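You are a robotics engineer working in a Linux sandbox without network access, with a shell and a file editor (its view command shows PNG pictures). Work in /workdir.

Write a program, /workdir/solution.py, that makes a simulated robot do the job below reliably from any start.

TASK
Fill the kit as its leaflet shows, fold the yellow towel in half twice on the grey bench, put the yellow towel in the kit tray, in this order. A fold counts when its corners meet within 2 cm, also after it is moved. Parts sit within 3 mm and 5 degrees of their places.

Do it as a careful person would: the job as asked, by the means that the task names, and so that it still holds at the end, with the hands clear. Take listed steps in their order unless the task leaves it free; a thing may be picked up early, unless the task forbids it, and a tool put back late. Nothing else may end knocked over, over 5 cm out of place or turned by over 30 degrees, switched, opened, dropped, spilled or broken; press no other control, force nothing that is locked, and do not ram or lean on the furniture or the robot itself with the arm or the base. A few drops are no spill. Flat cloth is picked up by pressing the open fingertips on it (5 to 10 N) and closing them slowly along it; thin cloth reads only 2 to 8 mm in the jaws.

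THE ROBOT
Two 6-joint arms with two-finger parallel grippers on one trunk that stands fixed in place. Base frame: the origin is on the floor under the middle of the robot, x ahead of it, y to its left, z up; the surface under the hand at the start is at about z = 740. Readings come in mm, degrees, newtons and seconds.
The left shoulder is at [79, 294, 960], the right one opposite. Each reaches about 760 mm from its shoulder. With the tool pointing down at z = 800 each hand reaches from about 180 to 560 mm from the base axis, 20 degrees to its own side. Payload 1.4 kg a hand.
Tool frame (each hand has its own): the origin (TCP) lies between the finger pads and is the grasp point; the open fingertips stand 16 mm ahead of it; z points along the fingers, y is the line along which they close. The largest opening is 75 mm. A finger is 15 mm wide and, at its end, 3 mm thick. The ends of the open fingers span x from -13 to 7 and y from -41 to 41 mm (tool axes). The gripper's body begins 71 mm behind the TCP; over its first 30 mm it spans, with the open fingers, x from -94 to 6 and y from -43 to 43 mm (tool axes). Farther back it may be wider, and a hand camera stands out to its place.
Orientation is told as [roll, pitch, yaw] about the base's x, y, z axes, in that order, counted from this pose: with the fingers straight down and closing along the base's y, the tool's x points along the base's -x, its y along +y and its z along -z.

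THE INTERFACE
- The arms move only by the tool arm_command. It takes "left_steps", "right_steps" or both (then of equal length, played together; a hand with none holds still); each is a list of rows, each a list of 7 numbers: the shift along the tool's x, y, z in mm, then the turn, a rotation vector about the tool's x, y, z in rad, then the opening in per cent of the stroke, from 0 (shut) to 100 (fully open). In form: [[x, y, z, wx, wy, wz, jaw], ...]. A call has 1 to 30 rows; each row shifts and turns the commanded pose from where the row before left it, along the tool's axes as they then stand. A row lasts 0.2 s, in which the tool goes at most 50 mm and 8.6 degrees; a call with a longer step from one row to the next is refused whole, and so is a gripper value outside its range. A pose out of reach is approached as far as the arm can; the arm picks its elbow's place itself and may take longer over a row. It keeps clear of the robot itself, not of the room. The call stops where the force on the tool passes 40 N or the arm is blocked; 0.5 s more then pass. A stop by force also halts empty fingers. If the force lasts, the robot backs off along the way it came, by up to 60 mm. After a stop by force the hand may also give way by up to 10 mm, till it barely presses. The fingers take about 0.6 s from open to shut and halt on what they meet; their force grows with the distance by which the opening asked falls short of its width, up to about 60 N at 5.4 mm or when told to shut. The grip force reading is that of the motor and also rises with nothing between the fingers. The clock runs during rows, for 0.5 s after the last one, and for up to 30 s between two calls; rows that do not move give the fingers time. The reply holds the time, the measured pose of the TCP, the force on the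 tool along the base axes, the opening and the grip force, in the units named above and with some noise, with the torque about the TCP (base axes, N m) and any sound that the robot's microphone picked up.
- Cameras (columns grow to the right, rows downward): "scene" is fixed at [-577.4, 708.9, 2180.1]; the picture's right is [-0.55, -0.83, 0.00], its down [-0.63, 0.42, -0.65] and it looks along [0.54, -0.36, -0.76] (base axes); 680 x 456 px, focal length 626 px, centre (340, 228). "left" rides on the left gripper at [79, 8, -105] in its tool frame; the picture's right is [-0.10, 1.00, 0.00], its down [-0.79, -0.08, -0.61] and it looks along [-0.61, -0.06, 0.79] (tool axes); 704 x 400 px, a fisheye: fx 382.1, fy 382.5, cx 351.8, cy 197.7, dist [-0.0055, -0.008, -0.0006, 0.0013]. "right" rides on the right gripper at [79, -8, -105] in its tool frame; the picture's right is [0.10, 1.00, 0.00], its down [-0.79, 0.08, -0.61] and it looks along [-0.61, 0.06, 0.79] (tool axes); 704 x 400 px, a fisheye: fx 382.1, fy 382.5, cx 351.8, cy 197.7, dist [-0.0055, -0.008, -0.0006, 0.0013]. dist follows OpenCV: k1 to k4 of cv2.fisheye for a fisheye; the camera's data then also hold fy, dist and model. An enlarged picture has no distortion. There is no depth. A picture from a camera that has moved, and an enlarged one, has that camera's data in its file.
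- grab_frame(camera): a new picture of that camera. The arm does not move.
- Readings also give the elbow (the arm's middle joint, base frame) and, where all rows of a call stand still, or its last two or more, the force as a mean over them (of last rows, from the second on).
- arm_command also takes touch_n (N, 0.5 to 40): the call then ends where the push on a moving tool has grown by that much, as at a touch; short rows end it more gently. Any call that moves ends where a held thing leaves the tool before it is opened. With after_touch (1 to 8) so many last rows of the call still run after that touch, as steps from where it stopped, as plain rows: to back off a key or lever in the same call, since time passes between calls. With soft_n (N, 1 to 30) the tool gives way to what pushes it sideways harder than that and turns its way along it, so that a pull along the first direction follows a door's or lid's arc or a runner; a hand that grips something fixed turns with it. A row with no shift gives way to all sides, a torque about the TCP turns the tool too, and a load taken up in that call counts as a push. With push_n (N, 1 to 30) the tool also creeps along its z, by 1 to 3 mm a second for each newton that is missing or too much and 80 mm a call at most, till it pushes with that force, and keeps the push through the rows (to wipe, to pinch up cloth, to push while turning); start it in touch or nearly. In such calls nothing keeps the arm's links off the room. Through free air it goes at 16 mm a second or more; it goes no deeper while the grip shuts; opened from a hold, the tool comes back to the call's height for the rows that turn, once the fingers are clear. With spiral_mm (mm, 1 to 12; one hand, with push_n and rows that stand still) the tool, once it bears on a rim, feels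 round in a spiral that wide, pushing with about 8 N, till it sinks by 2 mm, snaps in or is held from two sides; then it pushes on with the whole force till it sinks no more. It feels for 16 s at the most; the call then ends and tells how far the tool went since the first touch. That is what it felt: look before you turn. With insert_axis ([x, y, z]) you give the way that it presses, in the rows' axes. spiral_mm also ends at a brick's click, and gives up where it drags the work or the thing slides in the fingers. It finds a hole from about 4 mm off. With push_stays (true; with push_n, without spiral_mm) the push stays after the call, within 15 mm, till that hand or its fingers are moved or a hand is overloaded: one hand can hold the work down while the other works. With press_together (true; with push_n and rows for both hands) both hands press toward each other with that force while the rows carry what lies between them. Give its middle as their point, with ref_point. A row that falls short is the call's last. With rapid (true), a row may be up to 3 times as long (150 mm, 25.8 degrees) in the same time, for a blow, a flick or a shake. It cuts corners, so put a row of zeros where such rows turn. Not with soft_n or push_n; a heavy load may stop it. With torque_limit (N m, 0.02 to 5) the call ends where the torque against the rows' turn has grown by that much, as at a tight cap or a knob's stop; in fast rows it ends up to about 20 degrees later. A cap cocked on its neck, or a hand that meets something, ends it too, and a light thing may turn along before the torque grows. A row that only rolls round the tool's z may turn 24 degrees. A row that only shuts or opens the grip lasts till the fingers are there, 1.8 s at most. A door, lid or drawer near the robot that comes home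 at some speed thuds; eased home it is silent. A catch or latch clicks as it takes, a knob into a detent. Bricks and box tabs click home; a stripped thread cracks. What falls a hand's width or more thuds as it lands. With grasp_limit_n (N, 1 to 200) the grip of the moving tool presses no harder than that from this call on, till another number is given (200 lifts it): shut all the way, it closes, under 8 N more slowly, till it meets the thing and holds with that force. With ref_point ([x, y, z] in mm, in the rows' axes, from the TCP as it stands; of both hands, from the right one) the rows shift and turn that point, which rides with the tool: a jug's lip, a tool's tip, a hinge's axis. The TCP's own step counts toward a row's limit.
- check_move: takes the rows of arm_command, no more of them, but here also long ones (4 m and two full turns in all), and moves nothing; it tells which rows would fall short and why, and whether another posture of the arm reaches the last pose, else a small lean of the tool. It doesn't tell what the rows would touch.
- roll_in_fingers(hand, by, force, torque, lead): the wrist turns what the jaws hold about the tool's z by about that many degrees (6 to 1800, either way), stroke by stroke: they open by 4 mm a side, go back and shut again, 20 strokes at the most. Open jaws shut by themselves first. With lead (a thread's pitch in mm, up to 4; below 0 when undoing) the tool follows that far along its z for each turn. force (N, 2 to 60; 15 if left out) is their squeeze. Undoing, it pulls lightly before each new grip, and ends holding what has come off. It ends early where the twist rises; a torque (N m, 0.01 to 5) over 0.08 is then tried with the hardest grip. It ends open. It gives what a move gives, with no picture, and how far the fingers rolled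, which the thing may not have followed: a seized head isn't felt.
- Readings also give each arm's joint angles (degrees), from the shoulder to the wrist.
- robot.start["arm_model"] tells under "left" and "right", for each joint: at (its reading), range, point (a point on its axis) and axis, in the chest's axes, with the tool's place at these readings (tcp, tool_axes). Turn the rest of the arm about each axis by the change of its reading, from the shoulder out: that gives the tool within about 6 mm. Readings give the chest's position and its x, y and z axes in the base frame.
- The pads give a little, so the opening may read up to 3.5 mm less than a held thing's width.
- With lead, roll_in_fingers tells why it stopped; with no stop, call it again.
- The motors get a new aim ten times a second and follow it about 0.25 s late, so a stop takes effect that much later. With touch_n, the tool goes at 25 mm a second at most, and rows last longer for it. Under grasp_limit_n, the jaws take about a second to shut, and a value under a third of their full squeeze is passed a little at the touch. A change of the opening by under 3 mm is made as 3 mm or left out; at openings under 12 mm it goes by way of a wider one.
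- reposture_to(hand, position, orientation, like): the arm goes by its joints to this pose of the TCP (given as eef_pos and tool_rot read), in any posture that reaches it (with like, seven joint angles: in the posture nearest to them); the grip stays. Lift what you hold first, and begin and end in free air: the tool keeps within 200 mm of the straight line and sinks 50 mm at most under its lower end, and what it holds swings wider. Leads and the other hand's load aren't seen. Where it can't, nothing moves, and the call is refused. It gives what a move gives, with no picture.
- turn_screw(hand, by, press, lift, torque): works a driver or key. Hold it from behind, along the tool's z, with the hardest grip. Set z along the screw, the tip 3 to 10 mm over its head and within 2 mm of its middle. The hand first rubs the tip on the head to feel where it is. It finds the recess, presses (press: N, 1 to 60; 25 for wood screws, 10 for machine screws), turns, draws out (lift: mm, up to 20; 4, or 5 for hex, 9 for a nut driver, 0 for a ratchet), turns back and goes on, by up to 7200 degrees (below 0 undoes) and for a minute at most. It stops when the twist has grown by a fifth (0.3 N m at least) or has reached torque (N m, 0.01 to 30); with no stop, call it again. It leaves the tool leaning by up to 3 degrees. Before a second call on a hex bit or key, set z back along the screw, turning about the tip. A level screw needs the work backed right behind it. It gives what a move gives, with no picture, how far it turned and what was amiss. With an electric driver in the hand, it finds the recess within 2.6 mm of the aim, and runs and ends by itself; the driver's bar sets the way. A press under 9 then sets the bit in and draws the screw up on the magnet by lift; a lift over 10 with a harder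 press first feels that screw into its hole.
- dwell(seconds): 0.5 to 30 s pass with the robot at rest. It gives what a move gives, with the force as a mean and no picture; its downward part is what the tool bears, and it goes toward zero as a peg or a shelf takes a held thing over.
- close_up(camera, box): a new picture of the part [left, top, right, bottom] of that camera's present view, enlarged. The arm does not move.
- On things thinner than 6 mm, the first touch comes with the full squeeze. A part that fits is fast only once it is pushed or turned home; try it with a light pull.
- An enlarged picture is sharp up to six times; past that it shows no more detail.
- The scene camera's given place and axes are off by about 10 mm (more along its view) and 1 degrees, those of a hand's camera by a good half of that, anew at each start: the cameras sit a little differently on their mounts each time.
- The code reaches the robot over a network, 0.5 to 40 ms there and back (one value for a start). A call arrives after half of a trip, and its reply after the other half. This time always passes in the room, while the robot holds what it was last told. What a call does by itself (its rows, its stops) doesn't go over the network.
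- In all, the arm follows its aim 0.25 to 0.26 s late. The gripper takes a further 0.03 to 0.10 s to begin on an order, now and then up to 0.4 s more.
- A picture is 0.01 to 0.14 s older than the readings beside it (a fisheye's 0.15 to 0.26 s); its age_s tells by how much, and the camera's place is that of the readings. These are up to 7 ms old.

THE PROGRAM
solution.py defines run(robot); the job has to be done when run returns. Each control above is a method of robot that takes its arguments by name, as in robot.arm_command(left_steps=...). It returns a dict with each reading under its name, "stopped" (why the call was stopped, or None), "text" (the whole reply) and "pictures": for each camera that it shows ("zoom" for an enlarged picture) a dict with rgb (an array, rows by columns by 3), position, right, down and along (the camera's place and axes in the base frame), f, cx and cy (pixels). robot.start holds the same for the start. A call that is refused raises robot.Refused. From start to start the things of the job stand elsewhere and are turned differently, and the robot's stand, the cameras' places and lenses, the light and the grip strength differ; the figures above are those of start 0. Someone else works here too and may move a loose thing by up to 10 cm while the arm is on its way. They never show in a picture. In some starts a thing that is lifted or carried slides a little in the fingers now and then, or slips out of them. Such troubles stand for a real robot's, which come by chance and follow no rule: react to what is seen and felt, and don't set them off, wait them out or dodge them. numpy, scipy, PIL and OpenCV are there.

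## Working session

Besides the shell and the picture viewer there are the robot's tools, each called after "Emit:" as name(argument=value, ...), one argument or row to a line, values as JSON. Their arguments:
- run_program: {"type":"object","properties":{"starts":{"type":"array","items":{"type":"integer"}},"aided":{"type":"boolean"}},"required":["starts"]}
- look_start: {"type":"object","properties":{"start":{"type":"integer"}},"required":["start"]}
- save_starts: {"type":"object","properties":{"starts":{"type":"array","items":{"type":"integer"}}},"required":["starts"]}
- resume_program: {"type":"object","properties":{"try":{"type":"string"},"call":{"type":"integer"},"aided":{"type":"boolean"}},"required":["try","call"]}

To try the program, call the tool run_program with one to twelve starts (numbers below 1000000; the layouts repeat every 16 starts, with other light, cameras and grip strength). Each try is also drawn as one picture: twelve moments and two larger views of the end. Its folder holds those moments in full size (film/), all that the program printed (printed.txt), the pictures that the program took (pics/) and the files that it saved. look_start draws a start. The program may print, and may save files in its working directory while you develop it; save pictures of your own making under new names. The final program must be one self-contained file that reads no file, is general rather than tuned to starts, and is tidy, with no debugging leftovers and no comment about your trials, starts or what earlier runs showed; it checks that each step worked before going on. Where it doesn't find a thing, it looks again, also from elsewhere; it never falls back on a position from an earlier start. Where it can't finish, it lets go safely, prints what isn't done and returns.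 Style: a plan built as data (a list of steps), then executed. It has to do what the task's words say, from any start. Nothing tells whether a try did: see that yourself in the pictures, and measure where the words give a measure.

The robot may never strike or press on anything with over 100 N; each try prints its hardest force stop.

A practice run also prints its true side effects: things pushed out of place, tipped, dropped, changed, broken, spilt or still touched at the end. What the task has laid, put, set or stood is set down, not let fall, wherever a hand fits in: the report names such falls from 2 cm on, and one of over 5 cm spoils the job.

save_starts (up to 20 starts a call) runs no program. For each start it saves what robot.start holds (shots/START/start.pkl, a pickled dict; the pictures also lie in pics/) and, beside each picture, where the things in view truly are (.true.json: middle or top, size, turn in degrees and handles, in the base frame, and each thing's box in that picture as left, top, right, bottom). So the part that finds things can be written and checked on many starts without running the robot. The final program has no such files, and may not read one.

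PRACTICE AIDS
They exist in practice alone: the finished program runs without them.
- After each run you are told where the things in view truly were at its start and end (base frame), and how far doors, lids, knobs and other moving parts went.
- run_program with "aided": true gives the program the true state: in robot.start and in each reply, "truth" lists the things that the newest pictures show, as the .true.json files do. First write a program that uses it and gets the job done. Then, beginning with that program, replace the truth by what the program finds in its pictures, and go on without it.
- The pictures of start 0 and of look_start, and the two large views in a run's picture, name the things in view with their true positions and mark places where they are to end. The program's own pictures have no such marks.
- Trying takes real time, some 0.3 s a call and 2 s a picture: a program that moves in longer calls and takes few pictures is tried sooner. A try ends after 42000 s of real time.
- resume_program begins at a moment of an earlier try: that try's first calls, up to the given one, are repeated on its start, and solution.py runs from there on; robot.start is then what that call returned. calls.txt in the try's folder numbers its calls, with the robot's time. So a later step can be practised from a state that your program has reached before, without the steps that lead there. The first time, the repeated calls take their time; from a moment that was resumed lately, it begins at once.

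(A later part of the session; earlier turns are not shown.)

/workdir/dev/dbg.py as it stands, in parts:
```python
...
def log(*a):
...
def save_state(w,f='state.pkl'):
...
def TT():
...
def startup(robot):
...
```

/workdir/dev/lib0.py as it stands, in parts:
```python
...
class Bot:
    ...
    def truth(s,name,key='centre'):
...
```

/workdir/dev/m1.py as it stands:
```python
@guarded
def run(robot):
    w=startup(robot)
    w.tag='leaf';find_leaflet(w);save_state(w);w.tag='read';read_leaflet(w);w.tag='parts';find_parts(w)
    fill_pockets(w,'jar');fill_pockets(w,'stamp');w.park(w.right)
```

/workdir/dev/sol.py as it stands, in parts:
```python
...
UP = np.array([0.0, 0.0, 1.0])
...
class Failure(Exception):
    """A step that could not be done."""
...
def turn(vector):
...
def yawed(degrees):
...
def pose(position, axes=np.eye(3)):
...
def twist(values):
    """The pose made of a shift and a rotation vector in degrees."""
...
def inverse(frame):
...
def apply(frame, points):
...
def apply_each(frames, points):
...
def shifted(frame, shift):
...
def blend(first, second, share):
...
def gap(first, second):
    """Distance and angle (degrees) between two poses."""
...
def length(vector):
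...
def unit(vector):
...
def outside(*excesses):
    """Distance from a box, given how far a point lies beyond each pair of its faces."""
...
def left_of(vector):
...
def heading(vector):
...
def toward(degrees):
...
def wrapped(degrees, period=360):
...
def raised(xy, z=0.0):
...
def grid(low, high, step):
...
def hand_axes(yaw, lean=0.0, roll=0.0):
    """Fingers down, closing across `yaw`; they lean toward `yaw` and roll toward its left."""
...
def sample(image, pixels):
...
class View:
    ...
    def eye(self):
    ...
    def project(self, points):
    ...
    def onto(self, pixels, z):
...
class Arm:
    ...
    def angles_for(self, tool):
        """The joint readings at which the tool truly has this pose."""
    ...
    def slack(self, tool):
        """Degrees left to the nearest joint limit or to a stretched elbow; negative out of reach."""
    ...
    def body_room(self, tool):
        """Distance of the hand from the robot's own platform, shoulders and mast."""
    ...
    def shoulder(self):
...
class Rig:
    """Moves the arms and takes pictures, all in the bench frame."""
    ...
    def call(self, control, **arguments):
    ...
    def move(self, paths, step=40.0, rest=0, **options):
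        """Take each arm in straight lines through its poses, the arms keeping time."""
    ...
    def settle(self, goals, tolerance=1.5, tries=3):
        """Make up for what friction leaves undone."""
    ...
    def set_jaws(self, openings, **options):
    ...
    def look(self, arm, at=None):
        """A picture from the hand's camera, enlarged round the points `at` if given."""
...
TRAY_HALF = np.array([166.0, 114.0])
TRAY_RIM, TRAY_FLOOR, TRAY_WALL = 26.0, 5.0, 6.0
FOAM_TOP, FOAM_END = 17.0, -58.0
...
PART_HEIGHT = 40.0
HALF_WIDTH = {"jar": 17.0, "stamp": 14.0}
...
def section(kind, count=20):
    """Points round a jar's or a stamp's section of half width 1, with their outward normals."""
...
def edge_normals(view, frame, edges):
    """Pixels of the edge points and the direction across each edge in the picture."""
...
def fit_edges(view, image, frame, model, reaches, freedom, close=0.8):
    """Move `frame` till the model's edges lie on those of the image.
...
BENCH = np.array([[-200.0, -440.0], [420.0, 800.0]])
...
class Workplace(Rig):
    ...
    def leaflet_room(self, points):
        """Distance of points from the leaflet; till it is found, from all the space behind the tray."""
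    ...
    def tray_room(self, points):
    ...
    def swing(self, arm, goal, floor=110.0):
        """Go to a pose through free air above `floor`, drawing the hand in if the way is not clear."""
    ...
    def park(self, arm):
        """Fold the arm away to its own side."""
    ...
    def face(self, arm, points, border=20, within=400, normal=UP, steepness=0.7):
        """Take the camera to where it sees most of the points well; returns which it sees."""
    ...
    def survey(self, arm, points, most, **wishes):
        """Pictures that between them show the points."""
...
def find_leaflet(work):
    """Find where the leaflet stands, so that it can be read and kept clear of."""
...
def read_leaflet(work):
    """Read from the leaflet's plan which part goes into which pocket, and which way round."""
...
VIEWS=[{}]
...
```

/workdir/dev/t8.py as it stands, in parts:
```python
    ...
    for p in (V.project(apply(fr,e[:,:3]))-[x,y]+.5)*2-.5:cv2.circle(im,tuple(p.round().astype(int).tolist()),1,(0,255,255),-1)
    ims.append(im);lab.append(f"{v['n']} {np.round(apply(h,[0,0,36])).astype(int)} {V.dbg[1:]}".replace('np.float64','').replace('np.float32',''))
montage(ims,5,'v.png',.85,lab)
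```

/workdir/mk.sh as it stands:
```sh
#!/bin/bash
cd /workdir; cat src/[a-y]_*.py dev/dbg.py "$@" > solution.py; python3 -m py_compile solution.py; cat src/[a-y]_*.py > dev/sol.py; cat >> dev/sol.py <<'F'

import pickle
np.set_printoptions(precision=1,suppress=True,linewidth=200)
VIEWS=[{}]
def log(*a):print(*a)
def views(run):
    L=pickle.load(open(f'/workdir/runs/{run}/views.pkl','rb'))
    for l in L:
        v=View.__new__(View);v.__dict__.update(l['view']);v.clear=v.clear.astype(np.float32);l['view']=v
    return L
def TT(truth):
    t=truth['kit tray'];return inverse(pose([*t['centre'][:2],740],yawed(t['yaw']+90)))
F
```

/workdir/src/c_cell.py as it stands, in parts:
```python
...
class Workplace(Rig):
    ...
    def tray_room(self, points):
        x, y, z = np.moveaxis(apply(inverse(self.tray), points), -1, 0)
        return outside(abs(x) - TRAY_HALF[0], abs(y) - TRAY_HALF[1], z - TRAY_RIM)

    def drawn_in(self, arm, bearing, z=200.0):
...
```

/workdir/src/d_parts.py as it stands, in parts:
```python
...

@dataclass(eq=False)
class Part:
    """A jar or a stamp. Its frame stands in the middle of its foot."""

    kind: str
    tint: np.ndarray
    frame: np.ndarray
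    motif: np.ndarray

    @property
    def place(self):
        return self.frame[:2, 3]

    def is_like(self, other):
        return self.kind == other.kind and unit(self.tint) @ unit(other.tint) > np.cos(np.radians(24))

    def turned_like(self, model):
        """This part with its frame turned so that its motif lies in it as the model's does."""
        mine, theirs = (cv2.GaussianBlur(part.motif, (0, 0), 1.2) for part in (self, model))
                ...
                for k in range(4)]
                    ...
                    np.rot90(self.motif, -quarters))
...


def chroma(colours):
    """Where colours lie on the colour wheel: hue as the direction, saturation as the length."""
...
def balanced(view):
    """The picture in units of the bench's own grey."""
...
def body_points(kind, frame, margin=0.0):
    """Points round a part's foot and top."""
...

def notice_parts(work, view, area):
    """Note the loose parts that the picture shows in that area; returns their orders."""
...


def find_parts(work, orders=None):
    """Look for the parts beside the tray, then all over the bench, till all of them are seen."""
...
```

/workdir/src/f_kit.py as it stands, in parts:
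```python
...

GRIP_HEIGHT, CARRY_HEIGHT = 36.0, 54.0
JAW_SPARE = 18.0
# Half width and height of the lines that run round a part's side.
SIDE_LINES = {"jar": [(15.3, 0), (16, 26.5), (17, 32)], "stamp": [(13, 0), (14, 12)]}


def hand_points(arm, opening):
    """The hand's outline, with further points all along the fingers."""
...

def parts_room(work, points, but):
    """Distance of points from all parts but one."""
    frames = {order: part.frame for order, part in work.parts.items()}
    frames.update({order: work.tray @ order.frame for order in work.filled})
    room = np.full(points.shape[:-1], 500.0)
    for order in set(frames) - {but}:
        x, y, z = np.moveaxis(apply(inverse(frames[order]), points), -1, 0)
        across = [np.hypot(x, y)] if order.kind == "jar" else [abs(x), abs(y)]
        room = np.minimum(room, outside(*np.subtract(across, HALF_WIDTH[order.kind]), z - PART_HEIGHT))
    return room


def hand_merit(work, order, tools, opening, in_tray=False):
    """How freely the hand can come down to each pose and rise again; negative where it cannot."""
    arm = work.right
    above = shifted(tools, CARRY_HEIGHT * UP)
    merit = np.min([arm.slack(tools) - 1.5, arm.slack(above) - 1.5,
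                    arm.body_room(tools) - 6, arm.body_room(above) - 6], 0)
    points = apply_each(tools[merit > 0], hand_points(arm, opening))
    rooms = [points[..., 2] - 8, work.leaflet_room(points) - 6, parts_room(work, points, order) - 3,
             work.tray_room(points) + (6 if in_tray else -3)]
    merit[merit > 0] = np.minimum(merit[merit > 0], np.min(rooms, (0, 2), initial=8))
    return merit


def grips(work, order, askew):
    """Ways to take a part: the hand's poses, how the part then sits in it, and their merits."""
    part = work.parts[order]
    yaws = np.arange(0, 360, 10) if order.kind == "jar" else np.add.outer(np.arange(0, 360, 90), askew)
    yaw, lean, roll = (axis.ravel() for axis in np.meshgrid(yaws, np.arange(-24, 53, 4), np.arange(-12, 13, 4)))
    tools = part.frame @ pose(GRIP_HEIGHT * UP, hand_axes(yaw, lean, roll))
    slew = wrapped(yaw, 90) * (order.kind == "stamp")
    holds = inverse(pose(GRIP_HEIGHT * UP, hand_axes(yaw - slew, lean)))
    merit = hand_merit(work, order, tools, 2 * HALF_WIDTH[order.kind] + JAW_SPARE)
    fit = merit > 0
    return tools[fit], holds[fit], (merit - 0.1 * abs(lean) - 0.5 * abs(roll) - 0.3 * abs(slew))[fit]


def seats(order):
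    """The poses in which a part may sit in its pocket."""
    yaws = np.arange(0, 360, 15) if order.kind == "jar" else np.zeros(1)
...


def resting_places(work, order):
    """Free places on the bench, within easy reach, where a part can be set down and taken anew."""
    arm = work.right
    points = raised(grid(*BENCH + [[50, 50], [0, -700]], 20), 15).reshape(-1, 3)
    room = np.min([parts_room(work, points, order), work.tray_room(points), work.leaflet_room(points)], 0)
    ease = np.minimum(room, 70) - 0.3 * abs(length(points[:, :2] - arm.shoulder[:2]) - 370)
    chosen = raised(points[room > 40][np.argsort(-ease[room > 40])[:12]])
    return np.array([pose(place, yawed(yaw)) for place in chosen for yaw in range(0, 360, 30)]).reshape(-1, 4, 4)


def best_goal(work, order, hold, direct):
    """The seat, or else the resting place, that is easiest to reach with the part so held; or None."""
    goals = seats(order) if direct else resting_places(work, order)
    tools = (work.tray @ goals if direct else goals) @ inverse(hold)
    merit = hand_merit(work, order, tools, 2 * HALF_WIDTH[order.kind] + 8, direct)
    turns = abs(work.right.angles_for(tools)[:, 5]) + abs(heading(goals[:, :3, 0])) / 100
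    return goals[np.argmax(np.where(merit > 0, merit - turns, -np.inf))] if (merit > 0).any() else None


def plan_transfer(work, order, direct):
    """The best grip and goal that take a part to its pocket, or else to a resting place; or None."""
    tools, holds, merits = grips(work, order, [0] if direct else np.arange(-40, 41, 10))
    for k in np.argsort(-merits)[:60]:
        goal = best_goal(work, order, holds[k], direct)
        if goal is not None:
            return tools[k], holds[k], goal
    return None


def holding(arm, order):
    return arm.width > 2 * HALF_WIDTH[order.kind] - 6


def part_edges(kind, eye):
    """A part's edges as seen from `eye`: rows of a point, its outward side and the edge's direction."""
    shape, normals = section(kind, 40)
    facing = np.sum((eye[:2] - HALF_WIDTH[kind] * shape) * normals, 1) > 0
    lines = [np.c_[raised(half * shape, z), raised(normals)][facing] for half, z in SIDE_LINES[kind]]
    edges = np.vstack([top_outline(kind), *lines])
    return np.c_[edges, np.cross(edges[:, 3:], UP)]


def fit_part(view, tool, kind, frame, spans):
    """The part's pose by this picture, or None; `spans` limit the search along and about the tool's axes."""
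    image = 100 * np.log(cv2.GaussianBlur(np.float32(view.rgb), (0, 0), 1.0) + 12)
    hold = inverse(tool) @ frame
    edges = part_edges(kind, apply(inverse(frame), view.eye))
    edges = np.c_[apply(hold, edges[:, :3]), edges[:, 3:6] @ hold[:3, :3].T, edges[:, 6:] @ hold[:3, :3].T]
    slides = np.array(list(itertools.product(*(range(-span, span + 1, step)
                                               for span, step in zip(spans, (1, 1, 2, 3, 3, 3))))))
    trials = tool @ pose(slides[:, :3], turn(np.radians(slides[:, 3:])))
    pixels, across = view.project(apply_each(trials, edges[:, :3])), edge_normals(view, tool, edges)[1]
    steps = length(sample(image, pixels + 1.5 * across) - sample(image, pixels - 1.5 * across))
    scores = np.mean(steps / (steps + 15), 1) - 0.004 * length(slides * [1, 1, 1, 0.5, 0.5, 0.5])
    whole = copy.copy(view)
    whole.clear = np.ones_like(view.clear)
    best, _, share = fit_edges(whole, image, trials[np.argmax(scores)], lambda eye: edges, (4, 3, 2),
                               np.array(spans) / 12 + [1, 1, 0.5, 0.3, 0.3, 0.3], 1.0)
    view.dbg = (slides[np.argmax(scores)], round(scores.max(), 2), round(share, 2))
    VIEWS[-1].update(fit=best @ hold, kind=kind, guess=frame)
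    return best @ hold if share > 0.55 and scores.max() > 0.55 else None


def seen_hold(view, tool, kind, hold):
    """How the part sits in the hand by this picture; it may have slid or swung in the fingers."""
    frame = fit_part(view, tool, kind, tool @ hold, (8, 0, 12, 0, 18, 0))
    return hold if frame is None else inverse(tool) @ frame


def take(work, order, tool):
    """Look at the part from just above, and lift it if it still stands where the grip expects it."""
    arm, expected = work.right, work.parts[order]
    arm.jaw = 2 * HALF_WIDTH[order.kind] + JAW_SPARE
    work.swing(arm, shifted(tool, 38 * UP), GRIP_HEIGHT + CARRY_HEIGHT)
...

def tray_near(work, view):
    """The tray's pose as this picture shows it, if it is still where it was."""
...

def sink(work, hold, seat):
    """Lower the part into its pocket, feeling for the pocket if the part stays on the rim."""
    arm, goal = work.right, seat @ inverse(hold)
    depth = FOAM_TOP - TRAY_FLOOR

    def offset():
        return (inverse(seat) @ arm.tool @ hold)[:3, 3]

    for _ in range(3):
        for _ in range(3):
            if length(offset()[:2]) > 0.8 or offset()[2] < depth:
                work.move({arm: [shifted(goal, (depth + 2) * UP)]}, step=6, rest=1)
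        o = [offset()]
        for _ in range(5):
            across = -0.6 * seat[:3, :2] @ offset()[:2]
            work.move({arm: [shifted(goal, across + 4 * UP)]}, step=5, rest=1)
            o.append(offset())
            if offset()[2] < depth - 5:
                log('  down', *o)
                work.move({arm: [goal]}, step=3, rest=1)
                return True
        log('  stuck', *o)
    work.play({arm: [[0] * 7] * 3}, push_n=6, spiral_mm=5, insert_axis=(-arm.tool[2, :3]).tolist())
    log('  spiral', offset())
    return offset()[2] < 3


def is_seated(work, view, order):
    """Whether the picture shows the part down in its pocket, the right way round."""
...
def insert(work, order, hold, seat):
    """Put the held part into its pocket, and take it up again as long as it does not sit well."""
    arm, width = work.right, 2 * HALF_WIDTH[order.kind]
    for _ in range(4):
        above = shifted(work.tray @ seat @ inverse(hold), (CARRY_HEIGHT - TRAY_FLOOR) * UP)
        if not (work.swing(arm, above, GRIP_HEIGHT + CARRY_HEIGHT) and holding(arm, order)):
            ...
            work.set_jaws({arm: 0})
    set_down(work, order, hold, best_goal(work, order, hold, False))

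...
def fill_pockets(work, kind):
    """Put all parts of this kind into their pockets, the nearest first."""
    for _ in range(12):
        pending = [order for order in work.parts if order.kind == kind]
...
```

View /workdir/dev/v.png

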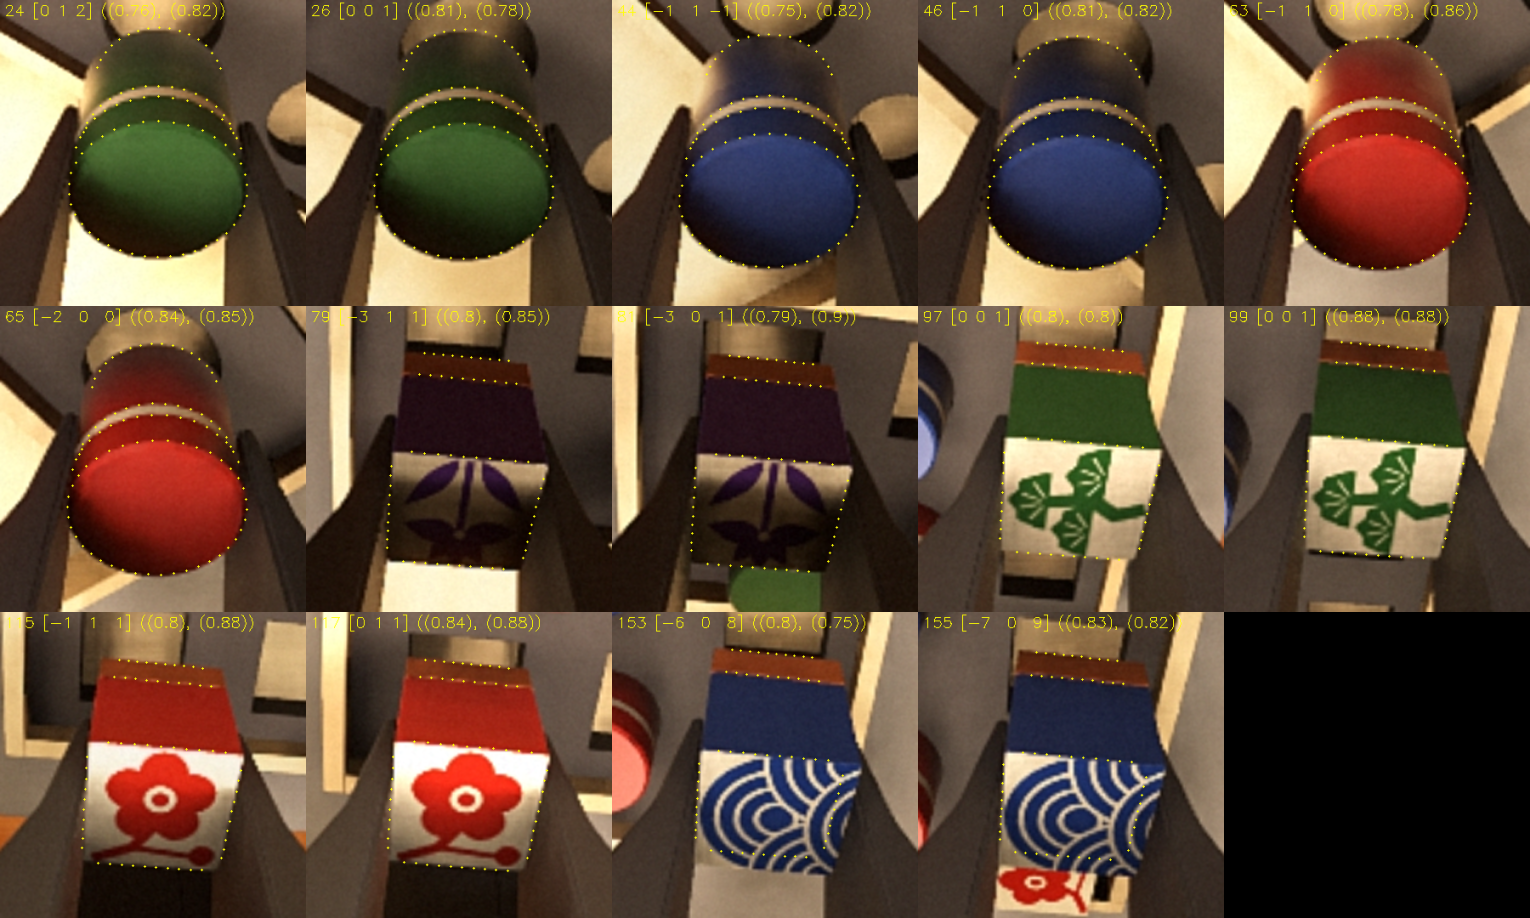

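```bash
cd /workdir && python3 - <<'E'
import re
k=open('src/f_kit.py').read();d=open('src/d_parts.py').read();c=open('src/c_cell.py').read()
a=k.index('def part_edges');b=k.index('def seen_hold')
k=k[:a]+k[b:]
k=k.replace('''# Half width and height of the lines that run round a part's side.
SIDE_LINES = {"jar": [(15.3, 0), (16, 26.5), (17, 32)], "stamp": [(13, 0), (14, 12)]}
''','')
k=k.replace("(8, 0, 12, 0, 18, 0)","(9, 1, 14, 0, 21, 0)")
d=d.replace('''@dataclass(eq=False)''','''# Half width and height of the lines that run round a part, from its foot to its top.
RINGS = {"jar": [(15.3, 0), (16, 26.5), (17, 32), (17, 40)], "stamp": [(13, 0), (14, 12), (14, 40)]}


@dataclass(eq=False)''')
new='''def part_edges(kind, eye):
    """A part's edges as seen from `eye`: rows of a point, its outward side and the edge's direction."""
    shape, normals = section(kind, 40)
    facing = np.sum((eye[:2] - HALF_WIDTH[kind] * shape) * normals, 1) > 0
    edges = []
    for half, z in RINGS[kind]:
        whole = z == np.clip(eye[2], 0, PART_HEIGHT)
        edges.append(np.c_[raised(half * shape, z), raised(normals), raised(left_of(normals))][facing | whole])
    if kind == "jar":
        spread = np.degrees(np.arccos(min(1, 16 / length(eye[:2]))))
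        corners, heights = 16 * toward(heading(eye) + np.array([-spread, spread])), np.linspace(3, 24, 7)
    else:
        corners, heights = 14 * np.array([[1, 1], [1, -1], [-1, -1], [-1, 1]]), np.linspace(14, 38, 8)
        corners = corners[(np.sign(corners) * eye[:2] > 14).any(1)]
    edges += [np.r_[corner, z, unit(corner), 0, UP] for corner in corners for z in heights]
    return np.vstack(edges)


def contrasts(view, blur=1.0):
    return 100 * np.log(cv2.GaussianBlur(np.float32(view.rgb), (0, 0), blur) + 12)


def edge_scores(view, image, kind, frames, width=1.5):
    """For poses of a part that are turned much alike: how sharp its edges are, and how plain beyond them."""
    middle = frames[len(frames) // 2]
    edges = part_edges(kind, apply(inverse(middle), view.eye))
    pixels, across = view.project(apply_each(frames, edges[:, :3])), edge_normals(view, middle, edges)[1]
    beyond = sample(image, pixels + width * across)
    steps, ripples = length(beyond - sample(image, pixels - width * across)), length(np.diff(beyond, axis=1))
    return np.mean(steps / (steps + 15), 1) - 0.5 * np.mean(ripples / (ripples + 30), 1)


def fit_part(view, pivot, kind, frame, spans):
    """The part's pose by this picture, or None; `spans` limit the search along and about the pivot's axes."""
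    image, place = contrasts(view), inverse(pivot) @ frame
    slides = np.array(list(itertools.product(*(range(-span, span + 1, step)
                                               for span, step in zip(spans, (1, 1, 2, 3, 3, 3))))))
    trials = pivot @ pose(slides[:, :3], turn(np.radians(slides[:, 3:])))
    scores = edge_scores(view, image, kind, trials @ place) - 0.003 * length(slides * [1, 1, 1, 0.5, 0.5, 0.5])
    edges = part_edges(kind, apply(inverse(trials[np.argmax(scores)] @ place), view.eye))
    edges = np.c_[apply(place, edges[:, :3]), edges[:, 3:6] @ place[:3, :3].T, edges[:, 6:] @ place[:3, :3].T]
    whole = copy.copy(view)
    whole.clear = np.ones_like(view.clear)
    best, _, share = fit_edges(whole, image, trials[np.argmax(scores)], lambda eye: edges, (4, 3, 2),
                               np.array(spans) / 12 + [1, 1, 0.5, 0.3, 0.3, 0.3], 1.0)
    view.dbg = (slides[np.argmax(scores)], round(float(scores.max()), 2), round(share, 2))
    VIEWS[-1].update(fit=best @ place, kind=kind, guess=frame)
    return best @ place if share > 0.5 and scores.max() > 0.42 else None


def notice_parts('''
d=d.replace('def notice_parts(',new,1)
c=c.replace('''        return outside(abs(x) - TRAY_HALF[0], abs(y) - TRAY_HALF[1], z - TRAY_RIM)
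''','''        beyond = outside(abs(x) - TRAY_HALF[0], abs(y) - TRAY_HALF[1])
        walls = np.minimum(abs(beyond + TRAY_WALL / 2), abs(x - FOAM_END - TRAY_WALL / 2)) - TRAY_WALL / 2
        return np.min([outside(beyond, z - TRAY_FLOOR), outside(beyond, x - FOAM_END, z - FOAM_TOP),
                       outside(np.maximum(beyond, walls), z - TRAY_RIM)], 0)
''')
open('src/f_kit.py','w').write(k);open('src/d_parts.py','w').write(d);open('src/c_cell.py','w').write(c)
E
./mk.sh dev/m1.py; cd dev; sed -i "s/montage(ims,5,'v.png',.85,lab)/montage(ims,9,'v.png',.5,lab)/; s/{V.dbg\[1:\]}/{V.dbg[1]}/" t8.py; time python3 t8.py 038_start14 038_start7 037_start13; ls ../runs/038_start13
```

```text
calls.txt
film
film.png
out.txt
pics
printed.txt
solution.py
state.pkl
views.pkl
real	0m13.511s
user	0m12.722s
sys	0m1.588s
```

View /workdir/dev/v.png

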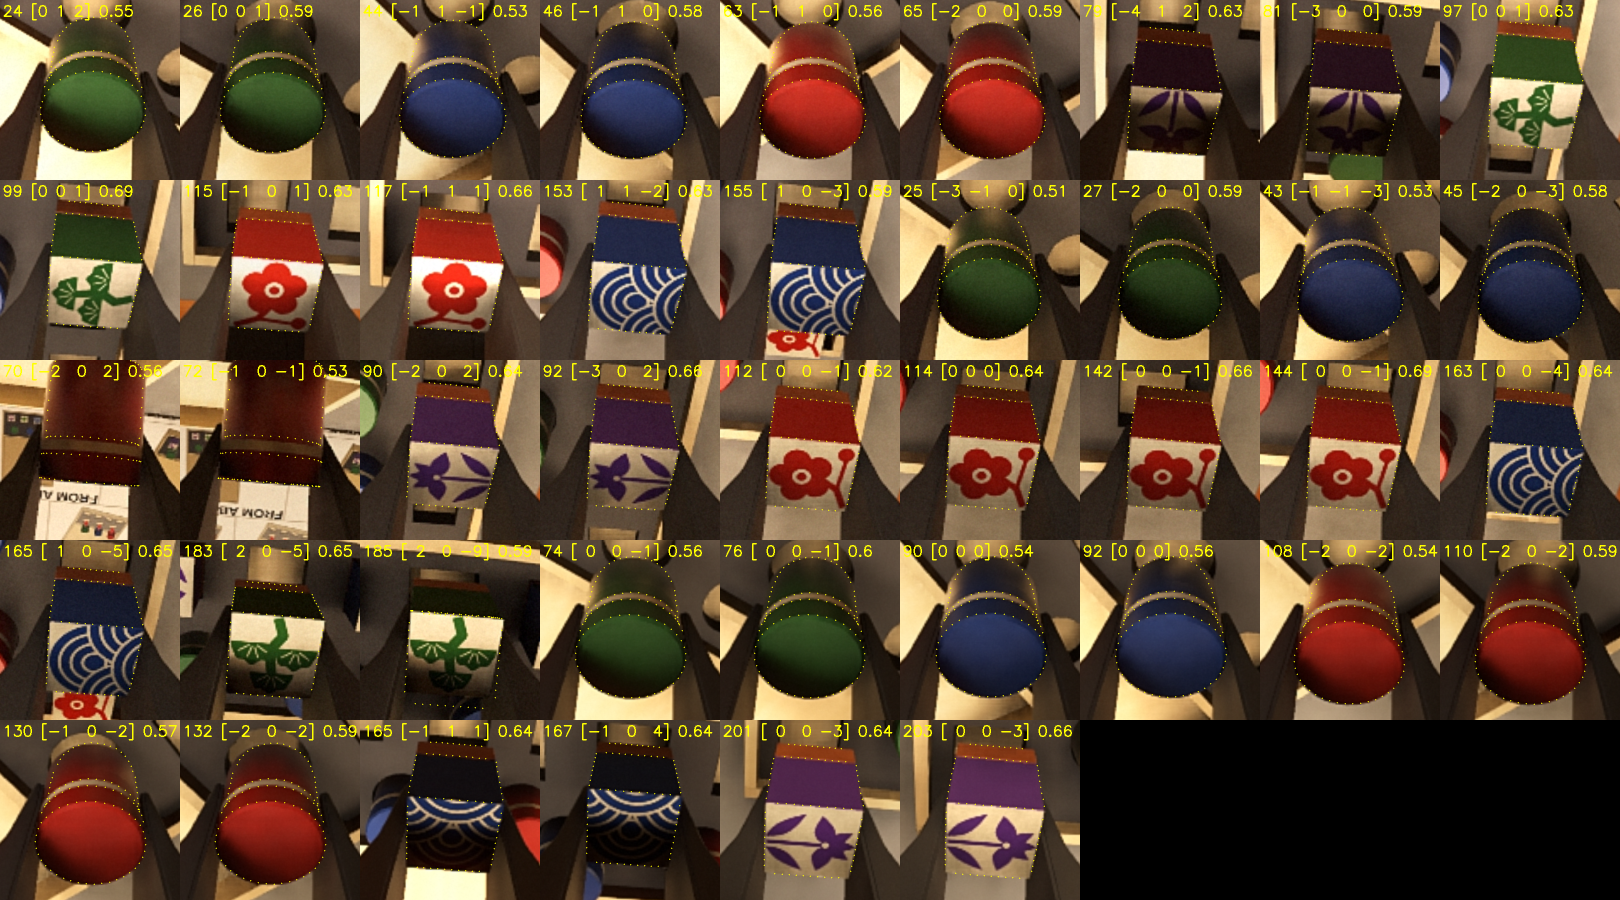

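```bash
cd /workdir && python3 - <<'E'
k=open('src/f_kit.py').read();d=open('src/d_parts.py').read()
def sub(s,a,b,new):
    i=s.index(a);j=s.index(b,i) if b else len(s);return s[:i]+new+s[j:]
d=d.replace('''    scores = edge_scores(view, image, kind, trials @ place) - 0.003 * length(slides * [1, 1, 1, 0.5, 0.5, 0.5])
''','''    change = length(slides * [1, 1, 1, 0.6, 0.6, 0.6])
    scores = edge_scores(view, image, kind, trials @ place) - 0.08 * change / (change + 6)
''')
d=d.replace('''    def is_like(self''','''    @property
    def middle(self):
        return apply(self.frame, PART_HEIGHT / 2 * UP)

    @property
    def fallen(self):
        return self.motif is None

    def is_like(self''').replace('''Its frame stands in the middle of its foot."""''','''Its frame stands in the middle of its foot; a fallen one shows no motif."""''').replace("    motif: np.ndarray\n","    motif: np.ndarray = None\n")
d=sub(d,'def find_parts',None,'''def known_frames(work, but):
    """Where all parts but one are, loose or in their pockets."""
    frames = {order: part.frame for order, part in work.parts.items()}
    frames.update({order: work.tray @ order.frame for order in work.filled})
    return {order: frame for order, frame in frames.items() if order is not but}


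def tinted_spots(work, view, order):
    """Places where the picture shows the order's colour on something other than a known part."""
    tints = chroma(balanced(view))
    tinted = np.uint8(view.clear * (tints @ unit(order.tint) > np.maximum(0.95 * length(tints), 0.22)))
    for other, frame in known_frames(work, order).items():
        outline = view.project(body_points(other.kind, frame, 4))
        cv2.fillConvexPoly(tinted, cv2.convexHull(np.clip(outline, -9000, 9000).astype(np.int32)), 0)
    _, _, stats, middles = cv2.connectedComponentsWithStats(cv2.morphologyEx(tinted, cv2.MORPH_OPEN, np.ones((4, 4))))
    spots = view.onto(middles, 20)
    areas = stats[:, cv2.CC_STAT_AREA] * (length(spots - view.eye) / view.focal[0]) ** 2
    likely = ((areas > 200) & (areas < 3000) & (work.leaflet_room(spots) > 5)
              & (np.clip(spots[:, :2], *BENCH) == spots[:, :2]).all(1))
    return spots[likely][np.argsort(-areas[likely])]


def fallen_part(view, order, spot):
    """The part at that spot, however it lies, or None."""
    coarse, fine = contrasts(view, 2.0), contrasts(view)
    middles = [view.onto(view.project(spot), z) + raised(grid([-14, -14], [14, 14], 2)) for z in (15, 23, 33)]
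    matches = []
    for tilt, yaw in itertools.product((90, 70, 110, 45, 20, 0, 180), range(0, 360, 10)):
        if tilt % 180 or yaw < (90 if order.kind == "stamp" else 1):
            axes = Rotation.from_euler("ZY", [yaw, tilt], degrees=True).as_matrix()
            frames = pose(np.reshape(middles, (-1, 3)), axes) @ pose(-PART_HEIGHT / 2 * UP)
            scores = edge_scores(view, coarse, order.kind, frames, 3.0) - 0.02 * bool(tilt % 90)
            matches.append((scores.max(), frames[np.argmax(scores)]))
    best, least = None, 0.5
    for _, frame in sorted(matches, key=lambda match: -match[0])[:10]:
        pivot = pose(apply(frame, PART_HEIGHT / 2 * UP), view.frame[:3, :3])
        frame = fit_part(view, pivot, order.kind, frame, (1, 1, 2, 3, 3, 6))
        if frame is not None:
            score = edge_scores(view, fine, order.kind, frame[None])[0]
            if score > least:
                best, least = Part(order.kind, order.tint, frame), score
    log('fallen', spot, least, None if best is None else (best.middle, best.frame[:3, 2]))
    return best


def find_fallen(work, order, view):
    """Take a close look at each patch of the order's colour, till one of them proves to be the part."""
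    for spot in tinted_spots(work, view, order)[:3]:
        work.face(work.right, spot + raised(grid([-30, -30], [30, 30], 60)).reshape(-1, 3), border=50, within=330)
        work.tag = 'fallen'
        near = work.look(work.right, spot + raised(grid([-70, -70], [70, 70], 140)).reshape(-1, 3)) if 0 else work.look(work.right)
        if order in notice_parts(work, near, spot[:2] + [[-60], [60]]):
            return True
        spots = [other for other in tinted_spots(work, near, order) if length(other - spot) < 40]
        part = fallen_part(near, order, spots[0]) if spots else None
        if part is not None:
            work.parts[order] = part
            return True
    return False


def find_parts(work, orders=None):
    """Look for the parts beside the tray, then all over the bench, till all of them are seen."""
    missing = list(work.orders if orders is None else orders)
    beside, everywhere = np.array([BENCH[0] + 30, [290, -140]]), BENCH + [[30, 30], [-130, -500]]
    for area, within in ((beside, 420), (everywhere, 450), (beside, 330), (everywhere, 350)):
        points = raised(grid(*area, 35), PART_HEIGHT).reshape(-1, 3)
        points = points[work.leaflet_room(points) > 20]
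        for view in work.survey(work.right, points, 6, border=40, within=within, steepness=0.65):
            noticed = notice_parts(work, view, area + [[-50], [50]])
            missing = [order for order in missing if order not in noticed]
            if orders or within != 420:
                missing = [order for order in missing if not find_fallen(work, order, view)]
            if not missing:
                return
    raise Failure(f"{len(missing)} of the kit's parts could not be found")
'''.replace("work.look(work.right, spot + raised(grid([-70, -70], [70, 70], 140)).reshape(-1, 3)) if 0 else ",""))
k=sub(k,'def parts_room','def seats','''def parts_room(work, points, but):
    """Distance of points from all parts but one."""
    room = np.full(points.shape[:-1], 500.0)
    for order, frame in known_frames(work, but).items():
        x, y, z = np.moveaxis(apply(inverse(frame), points), -1, 0)
        across = [np.hypot(x, y)] if order.kind == "jar" else [abs(x), abs(y)]
        along = np.maximum(z - PART_HEIGHT, -z)
        room = np.minimum(room, outside(*np.subtract(across, HALF_WIDTH[order.kind]), along))
    return room


def hand_merit(work, order, tools, opening):
    """How freely the hand can come down to each pose and rise again; negative where it cannot."""
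    arm = work.right
    above = shifted(tools, CARRY_HEIGHT * UP)
    merit = np.min([arm.slack(tools) - 1.5, arm.slack(above) - 1.5,
                    arm.body_room(tools) - 6, arm.body_room(above) - 6], 0)
    shape = hand_points(arm, opening)
    points, margin = apply_each(tools[merit > 0], shape), np.where(shape[:, 2] > -10, 0, 5)
    rooms = [points[..., 2] - margin - 3, work.leaflet_room(points) - 6, parts_room(work, points, order) - 3,
             work.tray_room(points) - margin + 1]
    merit[merit > 0] = np.minimum(merit[merit > 0], np.min(rooms, (0, 2), initial=8))
    return merit


def grip_pose(yaw, lean, roll=0.0):
    """The hand's pose in the frame of the part that it grips."""
    return pose((GRIP_HEIGHT - PAD_AHEAD) * UP, hand_axes(yaw, lean, roll)) @ pose([0, 0, -PAD_AHEAD])


def grips(work, order, askew):
    """Ways to take a part: the hand's poses, how the part then sits in it, and their merits."""
    part = work.parts[order]
    yaws = np.arange(0, 360, 10) if order.kind == "jar" else np.add.outer(np.arange(0, 360, 90), askew)
    leans = np.arange(-180, 180, 4) if part.fallen else np.arange(-24, 57, 4)
    yaw, lean, roll = (axis.ravel() for axis in np.meshgrid(yaws, leans, np.arange(-12, 13, 4)))
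    tools = part.frame @ grip_pose(yaw, lean, roll)
    slew = wrapped(yaw, 90) * (order.kind == "stamp")
    holds = inverse(grip_pose(yaw - slew, lean))
    merit = hand_merit(work, order, tools, 2 * HALF_WIDTH[order.kind] + JAW_SPARE)
    fit = merit > 0
    return tools[fit], holds[fit], (merit - 0.1 * abs(lean) - 0.5 * abs(roll) - 0.3 * abs(slew))[fit]


''')
k=k.replace("GRIP_HEIGHT, CARRY_HEIGHT = 36.0, 54.0","GRIP_HEIGHT, PAD_AHEAD, CARRY_HEIGHT = 36.0, 7.0, 54.0")
k=sub(k,'def resting_places','def holding','''def resting_places(work, order):
    """Free places on the bench, within easy reach, where a part can be stood and taken anew."""
    arm = work.right
    points = raised(grid(*BENCH + [[50, 50], [0, -700]], 20), 15).reshape(-1, 3)
    room = np.min([parts_room(work, points, order), work.tray_room(points), work.leaflet_room(points)], 0)
    ease = np.minimum(room, 70) - 0.3 * abs(length(points[:, :2] - arm.shoulder[:2]) - 370)
    chosen = raised(points[room > 40][np.argsort(-ease[room > 40])[:12]])
    return np.array([pose(place, yawed(yaw)) for place in chosen for yaw in range(0, 360, 30)]).reshape(-1, 4, 4)


def lying_places(work, order):
    """Places where a part that cannot be stood up in one go can be laid on its side."""
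    sides = np.array([twist([0, 0, HALF_WIDTH[order.kind], 0, 90, 0]) @ pose(-PART_HEIGHT / 2 * UP, yawed(yaw))
                      for yaw in range(0, 360, 90)])
    return (resting_places(work, order)[:, None] @ sides).reshape(-1, 4, 4)


def best_goal(work, order, hold, goals):
    """The one among these poses of a part that is easiest to reach with the part so held, or None."""
    tools = goals @ inverse(hold)
    merit = hand_merit(work, order, tools, 2 * HALF_WIDTH[order.kind] + 8)
    effort = abs(work.right.angles_for(tools)[:, 5]) + abs(heading(goals[:, :3, 0])) / 100
    foot_outward = np.sum(goals[:, :3, 2] * unit(goals[:, :3, 3] - work.right.shoulder) * [-1, -1, 0], 1)
    ease = np.where(merit > 0, merit - effort + 10 * foot_outward, -np.inf)
    return goals[np.argmax(ease)] if (merit > 0).any() else None


def plan_transfer(work, order, destination):
    """The best grip, hold and goal that take a part to one of the poses that `destination` gives."""
    if work.parts[order].fallen and destination is seats:
        return None
    tools, holds, merits = grips(work, order, [0] if destination is seats else np.arange(-40, 41, 10))
    goals = destination(work, order)
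    for k in np.argsort(-merits)[:100]:
        goal = best_goal(work, order, holds[k], goals)
        if goal is not None:
            return tools[k], holds[k], goal
    return None


''')
k=sub(k,'def seats','def resting','''def seats(work, order):
    """The poses in which a part may sit in its pocket."""
    yaws = np.arange(0, 360, 15) if order.kind == "jar" else np.zeros(1)
    return work.tray @ order.frame @ pose([0, 0, 0], turn(np.radians(yaws)[:, None] * UP))


''')
k=sub(k,'def take','def tray_near','''def drawn_back(tool, share=1.0):
    """The pose from which the hand goes in for this grip."""
    return shifted(tool @ pose([0, 0, -24 * share]), 18 * share * UP)


def aim(work, order, tool):
    """Look at the part from just above; returns the corrected grip, or None if the part is elsewhere."""
    arm, expected = work.right, work.parts[order]
    work.tag = 'hover'
    view = work.look(arm)
    noticed = order in notice_parts(work, view, expected.place + [[-130], [130]])
    distance, angle = gap(expected.frame, work.parts[order].frame)
    if distance > 8 or angle > 10:
        log('moved', distance, angle)
        return None
    frame = fit_part(view, arm.tool, order.kind, work.parts[order].frame, (12, 8, 14, 0, 0, 0))
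    log('take', order.kind, round(heading(order.tint)), expected.place, noticed, view.dbg)
    if frame is None and not noticed:
        find_parts(work, [order])
        return None
    return shifted(tool, (work.parts[order].frame if frame is None else frame)[:3, 3] - expected.frame[:3, 3])


def take(work, order, tool):
    """Grip the part and lift it; returns whether it is in the hand."""
    arm = work.right
    arm.jaw = 2 * HALF_WIDTH[order.kind] + JAW_SPARE
    work.swing(arm, drawn_back(tool), GRIP_HEIGHT + CARRY_HEIGHT)
    tool = aim(work, order, tool)
    if tool is None:
        return False
    work.move({arm: [drawn_back(tool, 0.65), shifted(tool, 1.5 * UP)]}, step=10, rest=1)
    work.settle({arm: tool}, 3, 2)
    work.set_jaws({arm: 0}, grasp_limit_n=40)
    work.move({arm: [shifted(tool, CARRY_HEIGHT * UP)]}, step=18)
    if holding(arm, order):
        del work.parts[order]
    return holding(arm, order)


''')
k=sub(k,'def sink','def is_seated','''def sink(work, hold, seat):
    """Lower the part into its pocket, rubbing it lightly round on the foam if it stays on the rim."""
    arm, goal = work.right, seat @ inverse(hold)
    depth = FOAM_TOP - TRAY_FLOOR

    def offset():
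        return (inverse(seat) @ arm.tool @ hold)[:3, 3]

    for _ in range(3):
        if length(offset()[:2]) > 0.8:
            work.move({arm: [shifted(goal, (depth + 3) * UP)]}, step=6, rest=1)
    o = [offset()]
    for radius in (0, 0, 0, 3, 0, 5, 0):
        across = -0.6 * seat[:3, :2] @ offset()[:2]
        circles = [raised(radius * (1 - k / 24) * toward(45 * k)) for k in range(24 if radius else 0)]
        work.move({arm: [shifted(goal, aside + 2 * UP) for aside in [*circles, across]]}, step=5, rest=1)
        o.append(offset())
        if offset()[2] < depth - 5:
            work.move({arm: [shifted(goal, -2 * UP)]}, step=3, rest=1)
        if offset()[2] < 3:
            log('  down', len(o) - 1, o[-1], offset())
            return True
    log('  stuck', *o)
    return False


''')
k=k.replace('''    arm, width = work.right, 2 * HALF_WIDTH[order.kind]
    for _ in range(4):''','''    arm, width = work.right, 2 * HALF_WIDTH[order.kind]
    seat = inverse(work.tray) @ seat
    for _ in range(5):''').replace("best_goal(work, order, hold, False)","best_goal(work, order, hold, resting_places(work, order))")
k=sub(k,'    for _ in range(12):',None,'''    for _ in range(25):
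        pending = [order for order in work.parts if order.kind == kind]
        if not pending:
            return
        pending.sort(key=lambda order: length(work.parts[order].place - work.right.shoulder[:2]))
        for destination, order in itertools.product((seats, resting_places, lying_places), pending):
            transfer = plan_transfer(work, order, destination)
            if transfer:
                break
        else:
            raise Failure(f"no {kind} that is left can be reached")
        tool, hold, goal = transfer
        log('plan', destination.__name__, np.degrees(np.arccos(-tool[2, 2])))
        if take(work, order, tool):
            (insert if destination is seats else set_down)(work, order, hold, goal)
    raise Failure(f"not every {kind} went into its pocket")
''')
open('src/f_kit.py','w').write(k);open('src/d_parts.py','w').write(d)
E
cat > dev/m2.py <<'E'
@guarded
def run(robot):
    w=startup(robot)
    w.tag='leaf';find_leaflet(w);save_state(w);w.tag='read';read_leaflet(w);w.tag='parts';find_parts(w)
    global insert
    ins=insert;done=set();rng=np.random.default_rng(int(abs(robot.start['left_eef_pos'][0])*10))
    def drop(work,order,hold,seat):
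        if order in done:return ins(work,order,hold,seat)
        done.add(order);a=work.right;s=[0,.3,.6,.85][len(done)%4]
        T=blend(a.tool,shifted(seat@inverse(hold),50*UP),s)@twist([0,0,0,rng.choice([-1,1])*22,rng.uniform(-10,10),0])
        work.move({a:[T]});work.set_jaws({a:55});work.call('dwell',seconds=2);log('DROPPED',s);find_parts(work,[order])
        p=work.parts[order];t=min((t for t in Rig.truth.values() if order.kind in t['name']),key=lambda t:length(apply(TT(),t['centre'])-p.middle));log('found',p.fallen,p.middle,'true',t['name'],apply(work.tray@TT(),t['centre']),t.get('tilt'))
    insert=drop
    fill_pockets(w,'jar');fill_pockets(w,'stamp');w.park(w.right)
E
./mk.sh dev/m2.py
```

```text
(no output)
```

Emit:
run_program(
  starts=[14],
  aided=true,
)

```text
start 14: the program ran to its end; ended at 172 s after 71 calls; force stops 0; side effects: kit ink green on the floor; picture: runs/039_start14/film.png
truly, at the start (base frame, mm): red plum stamp middle [508.0, -364.0, 760.0], turned 20.0 degrees; blue wave stamp middle [716.0, -202.0, 760.0], turned -113.0 degrees; green pine stamp middle [366.0, -326.0, 760.0], turned -123.0 degrees; purple iris stamp middle [332.0, -246.0, 760.0], turned 19.0 degrees; red ink jar middle [454.0, -298.0, 760.0], turned 61.0 degrees; blue ink jar middle [425.0, -220.0, 760.0], turned 34.0 degrees; green ink jar middle [284.0, -323.0, 760.0], turned 16.0 degrees; yellow towel middle [472.0, 237.0, 761.0], its own corners [[501.0, 253.0, 742.0], [480.0, 156.0, 746.0], [487.0, 171.0, 790.0], [400.0, 325.0, 741.0]], 25% lying open; grey bench top [585.0, 130.0, 740.0], turned 90.0 degrees; kit tray top [499.0, -55.0, 745.0], turned 90.0 degrees; kit tray middle [445.0, -55.0, 753.0], turned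 -90.0 degrees
truly, at the end (base frame, mm): red plum stamp middle [508.0, -364.0, 760.0], turned 20.0 degrees; blue wave stamp middle [716.0, -202.0, 760.0], turned -113.0 degrees; green pine stamp middle [366.0, -326.0, 760.0], turned -123.0 degrees; purple iris stamp middle [347.0, -235.0, 760.0], turned 54.0 degrees; red ink jar middle [454.0, -298.0, 760.0], turned 61.0 degrees; blue ink jar middle [425.0, -220.0, 760.0], turned 34.0 degrees; green ink jar middle [283.0, -498.0, 17.0], turned 41.0 degrees; yellow towel middle [472.0, 237.0, 761.0], its own corners [[501.0, 253.0, 742.0], [480.0, 156.0, 746.0], [487.0, 171.0, 790.0], [400.0, 325.0, 741.0]], 25% lying open; grey bench top [585.0, 130.0, 740.0], turned 90.0 degrees; kit tray top [499.0, -55.0, 745.0], turned 90.0 degrees; kit tray middle [445.0, -55.0, 753.0], turned -90.0 degrees
```

```bash
cd /workdir && grep -v " hold " runs/039_start14/out.txt | cut -c1-150
```

```text
9: ['jar', 2, 0.69, 'jar', -129, 0.43, 'jar', 107, 0.35, 'stamp', 4, 0.66, 'stamp', -127, 0.36, 'stamp', 89, 0.33, 'stamp', -71, 0.3]
15: plan seats 8.53e-07
17: take jar 107 [-158.6 -266.4] True [0, 0, 0, 0, 0, 0], 0.58, 0.71
23: DROPPED 0.3
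71: FAILURE 1 of the kit's parts could not be found
71: real time 145
```

```bash
cd /workdir && grep -B3 -A3 STOP runs/037_start13/out.txt runs/038_start13/out.txt | cut -c19-170; grep -n -i "left the" -B2 runs/038_start13/calls.txt | cut -c1-400
```

```text
ut.txt-186:  seated 202, 1.0 0.7 0.4 0.88, 39, 0.29
ut.txt-188: take stamp -72 [18.6 -212.3] 0.5 0 [98., 35.], 40
ut.txt-190: gripped 27.1 [0.8 0.1 0.5]
ut.txt:192: STOP stopped in row 4 right hand: the held thing left the tool; the commanded pose is now the measured one
ut.txt-196: take stamp -72 [9.7 -208.9] 0.9 1 [99., 36.], 40
ut.txt-198: gripped 27.1 [1.1 -1.6 2.1]
ut.txt-201:  hold [-1 -2 0] 0.78 0.95 tray 128, 0.97

ut.txt-31:  seated 221, 0.97 1.3 0.2 0.82, 34, 0.00
ut.txt-33: take jar -130 [50.8 -313.7] True 0.6 0 [0, 0, 0, 0, 0, 0], 0.72, 0.78
ut.txt-35:  gripped 33.0 [-0.6 0.2 -1.]
ut.txt:37: STOP stopped in row 5 right hand: the held thing left the tool; the commanded pose is now the measured one
ut.txt-69: FAILURE 1 of the kit's parts could not be found
ut.txt-69: real time 121
```

```bash
cd /workdir && python3 - <<'E'
s=open('dev/m2.py').read()
a=s.index("        done.add(order)");b=s.index("        p=work.parts")
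s=s[:a]+'''        done.add(order);a=work.right;s=len(done)%4;here=(a.tool@hold)[:3,3]
        T=a.tool@twist([0,0,0,0,rng.choice([-1,1])*(14 if s>1 else 0),0]);T=T@twist([0,0,0,rng.choice([-1,1])*42,0,0])
        place=[[here[0],here[1],24],[here[0],here[1],24],[10,-30,30],[-100,-50,44]][s]
        T=shifted(T,place-apply(T@hold,20*UP));work.swing(a,T,95);work.set_jaws({a:60});work.move({a:[shifted(T@pose([0,0,-40]),30*UP)]});work.call('dwell',seconds=2);log('DROPPED',s);find_parts(work,[order])
'''+s[b:]
open('dev/m2.py','w').write(s)
E
./mk.sh dev/m2.py
```

```text
(no output)
```

Emit:
run_program(
  starts=[14],
  aided=true,
)

```text
start 14: the program ran to its end; ended at 705 s after 326 calls; force stops 0; side effects: none; picture: runs/040_start14/film.png
truly, at the start (base frame, mm): red plum stamp middle [508.0, -364.0, 760.0], turned 20.0 degrees; blue wave stamp middle [716.0, -202.0, 760.0], turned -113.0 degrees; green pine stamp middle [366.0, -326.0, 760.0], turned -123.0 degrees; purple iris stamp middle [332.0, -246.0, 760.0], turned 19.0 degrees; red ink jar middle [454.0, -298.0, 760.0], turned 61.0 degrees; blue ink jar middle [425.0, -220.0, 760.0], turned 34.0 degrees; green ink jar middle [284.0, -323.0, 760.0], turned 16.0 degrees; yellow towel middle [472.0, 237.0, 761.0], its own corners [[501.0, 253.0, 742.0], [480.0, 156.0, 746.0], [487.0, 171.0, 790.0], [400.0, 325.0, 741.0]], 25% lying open; grey bench top [585.0, 130.0, 740.0], turned 90.0 degrees; kit tray top [499.0, -55.0, 745.0], turned 90.0 degrees; kit tray middle [445.0, -55.0, 753.0], turned -90.0 degrees
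truly, at the end (base frame, mm): red plum stamp middle [508.0, -364.0, 760.0], turned 20.0 degrees; blue wave stamp middle [716.0, -202.0, 760.0], turned -113.0 degrees; green pine stamp middle [366.0, -326.0, 760.0], turned -123.0 degrees; purple iris stamp middle [327.0, -230.0, 754.0], turned 17.0 degrees; red ink jar middle [341.0, -16.0, 765.0], turned -137.0 degrees; blue ink jar middle [346.0, -80.0, 765.0], turned 76.0 degrees; green ink jar middle [349.0, -143.0, 765.0], turned -21.0 degrees; yellow towel middle [472.0, 237.0, 761.0], its own corners [[501.0, 253.0, 742.0], [480.0, 156.0, 746.0], [487.0, 171.0, 790.0], [400.0, 325.0, 741.0]], 25% lying open; grey bench top [585.0, 130.0, 740.0], turned 90.0 degrees; kit tray top [484.0, -70.0, 745.0], turned 94.0 degrees; kit tray middle [430.0, -74.0, 753.0], turned -86.0 degrees
```

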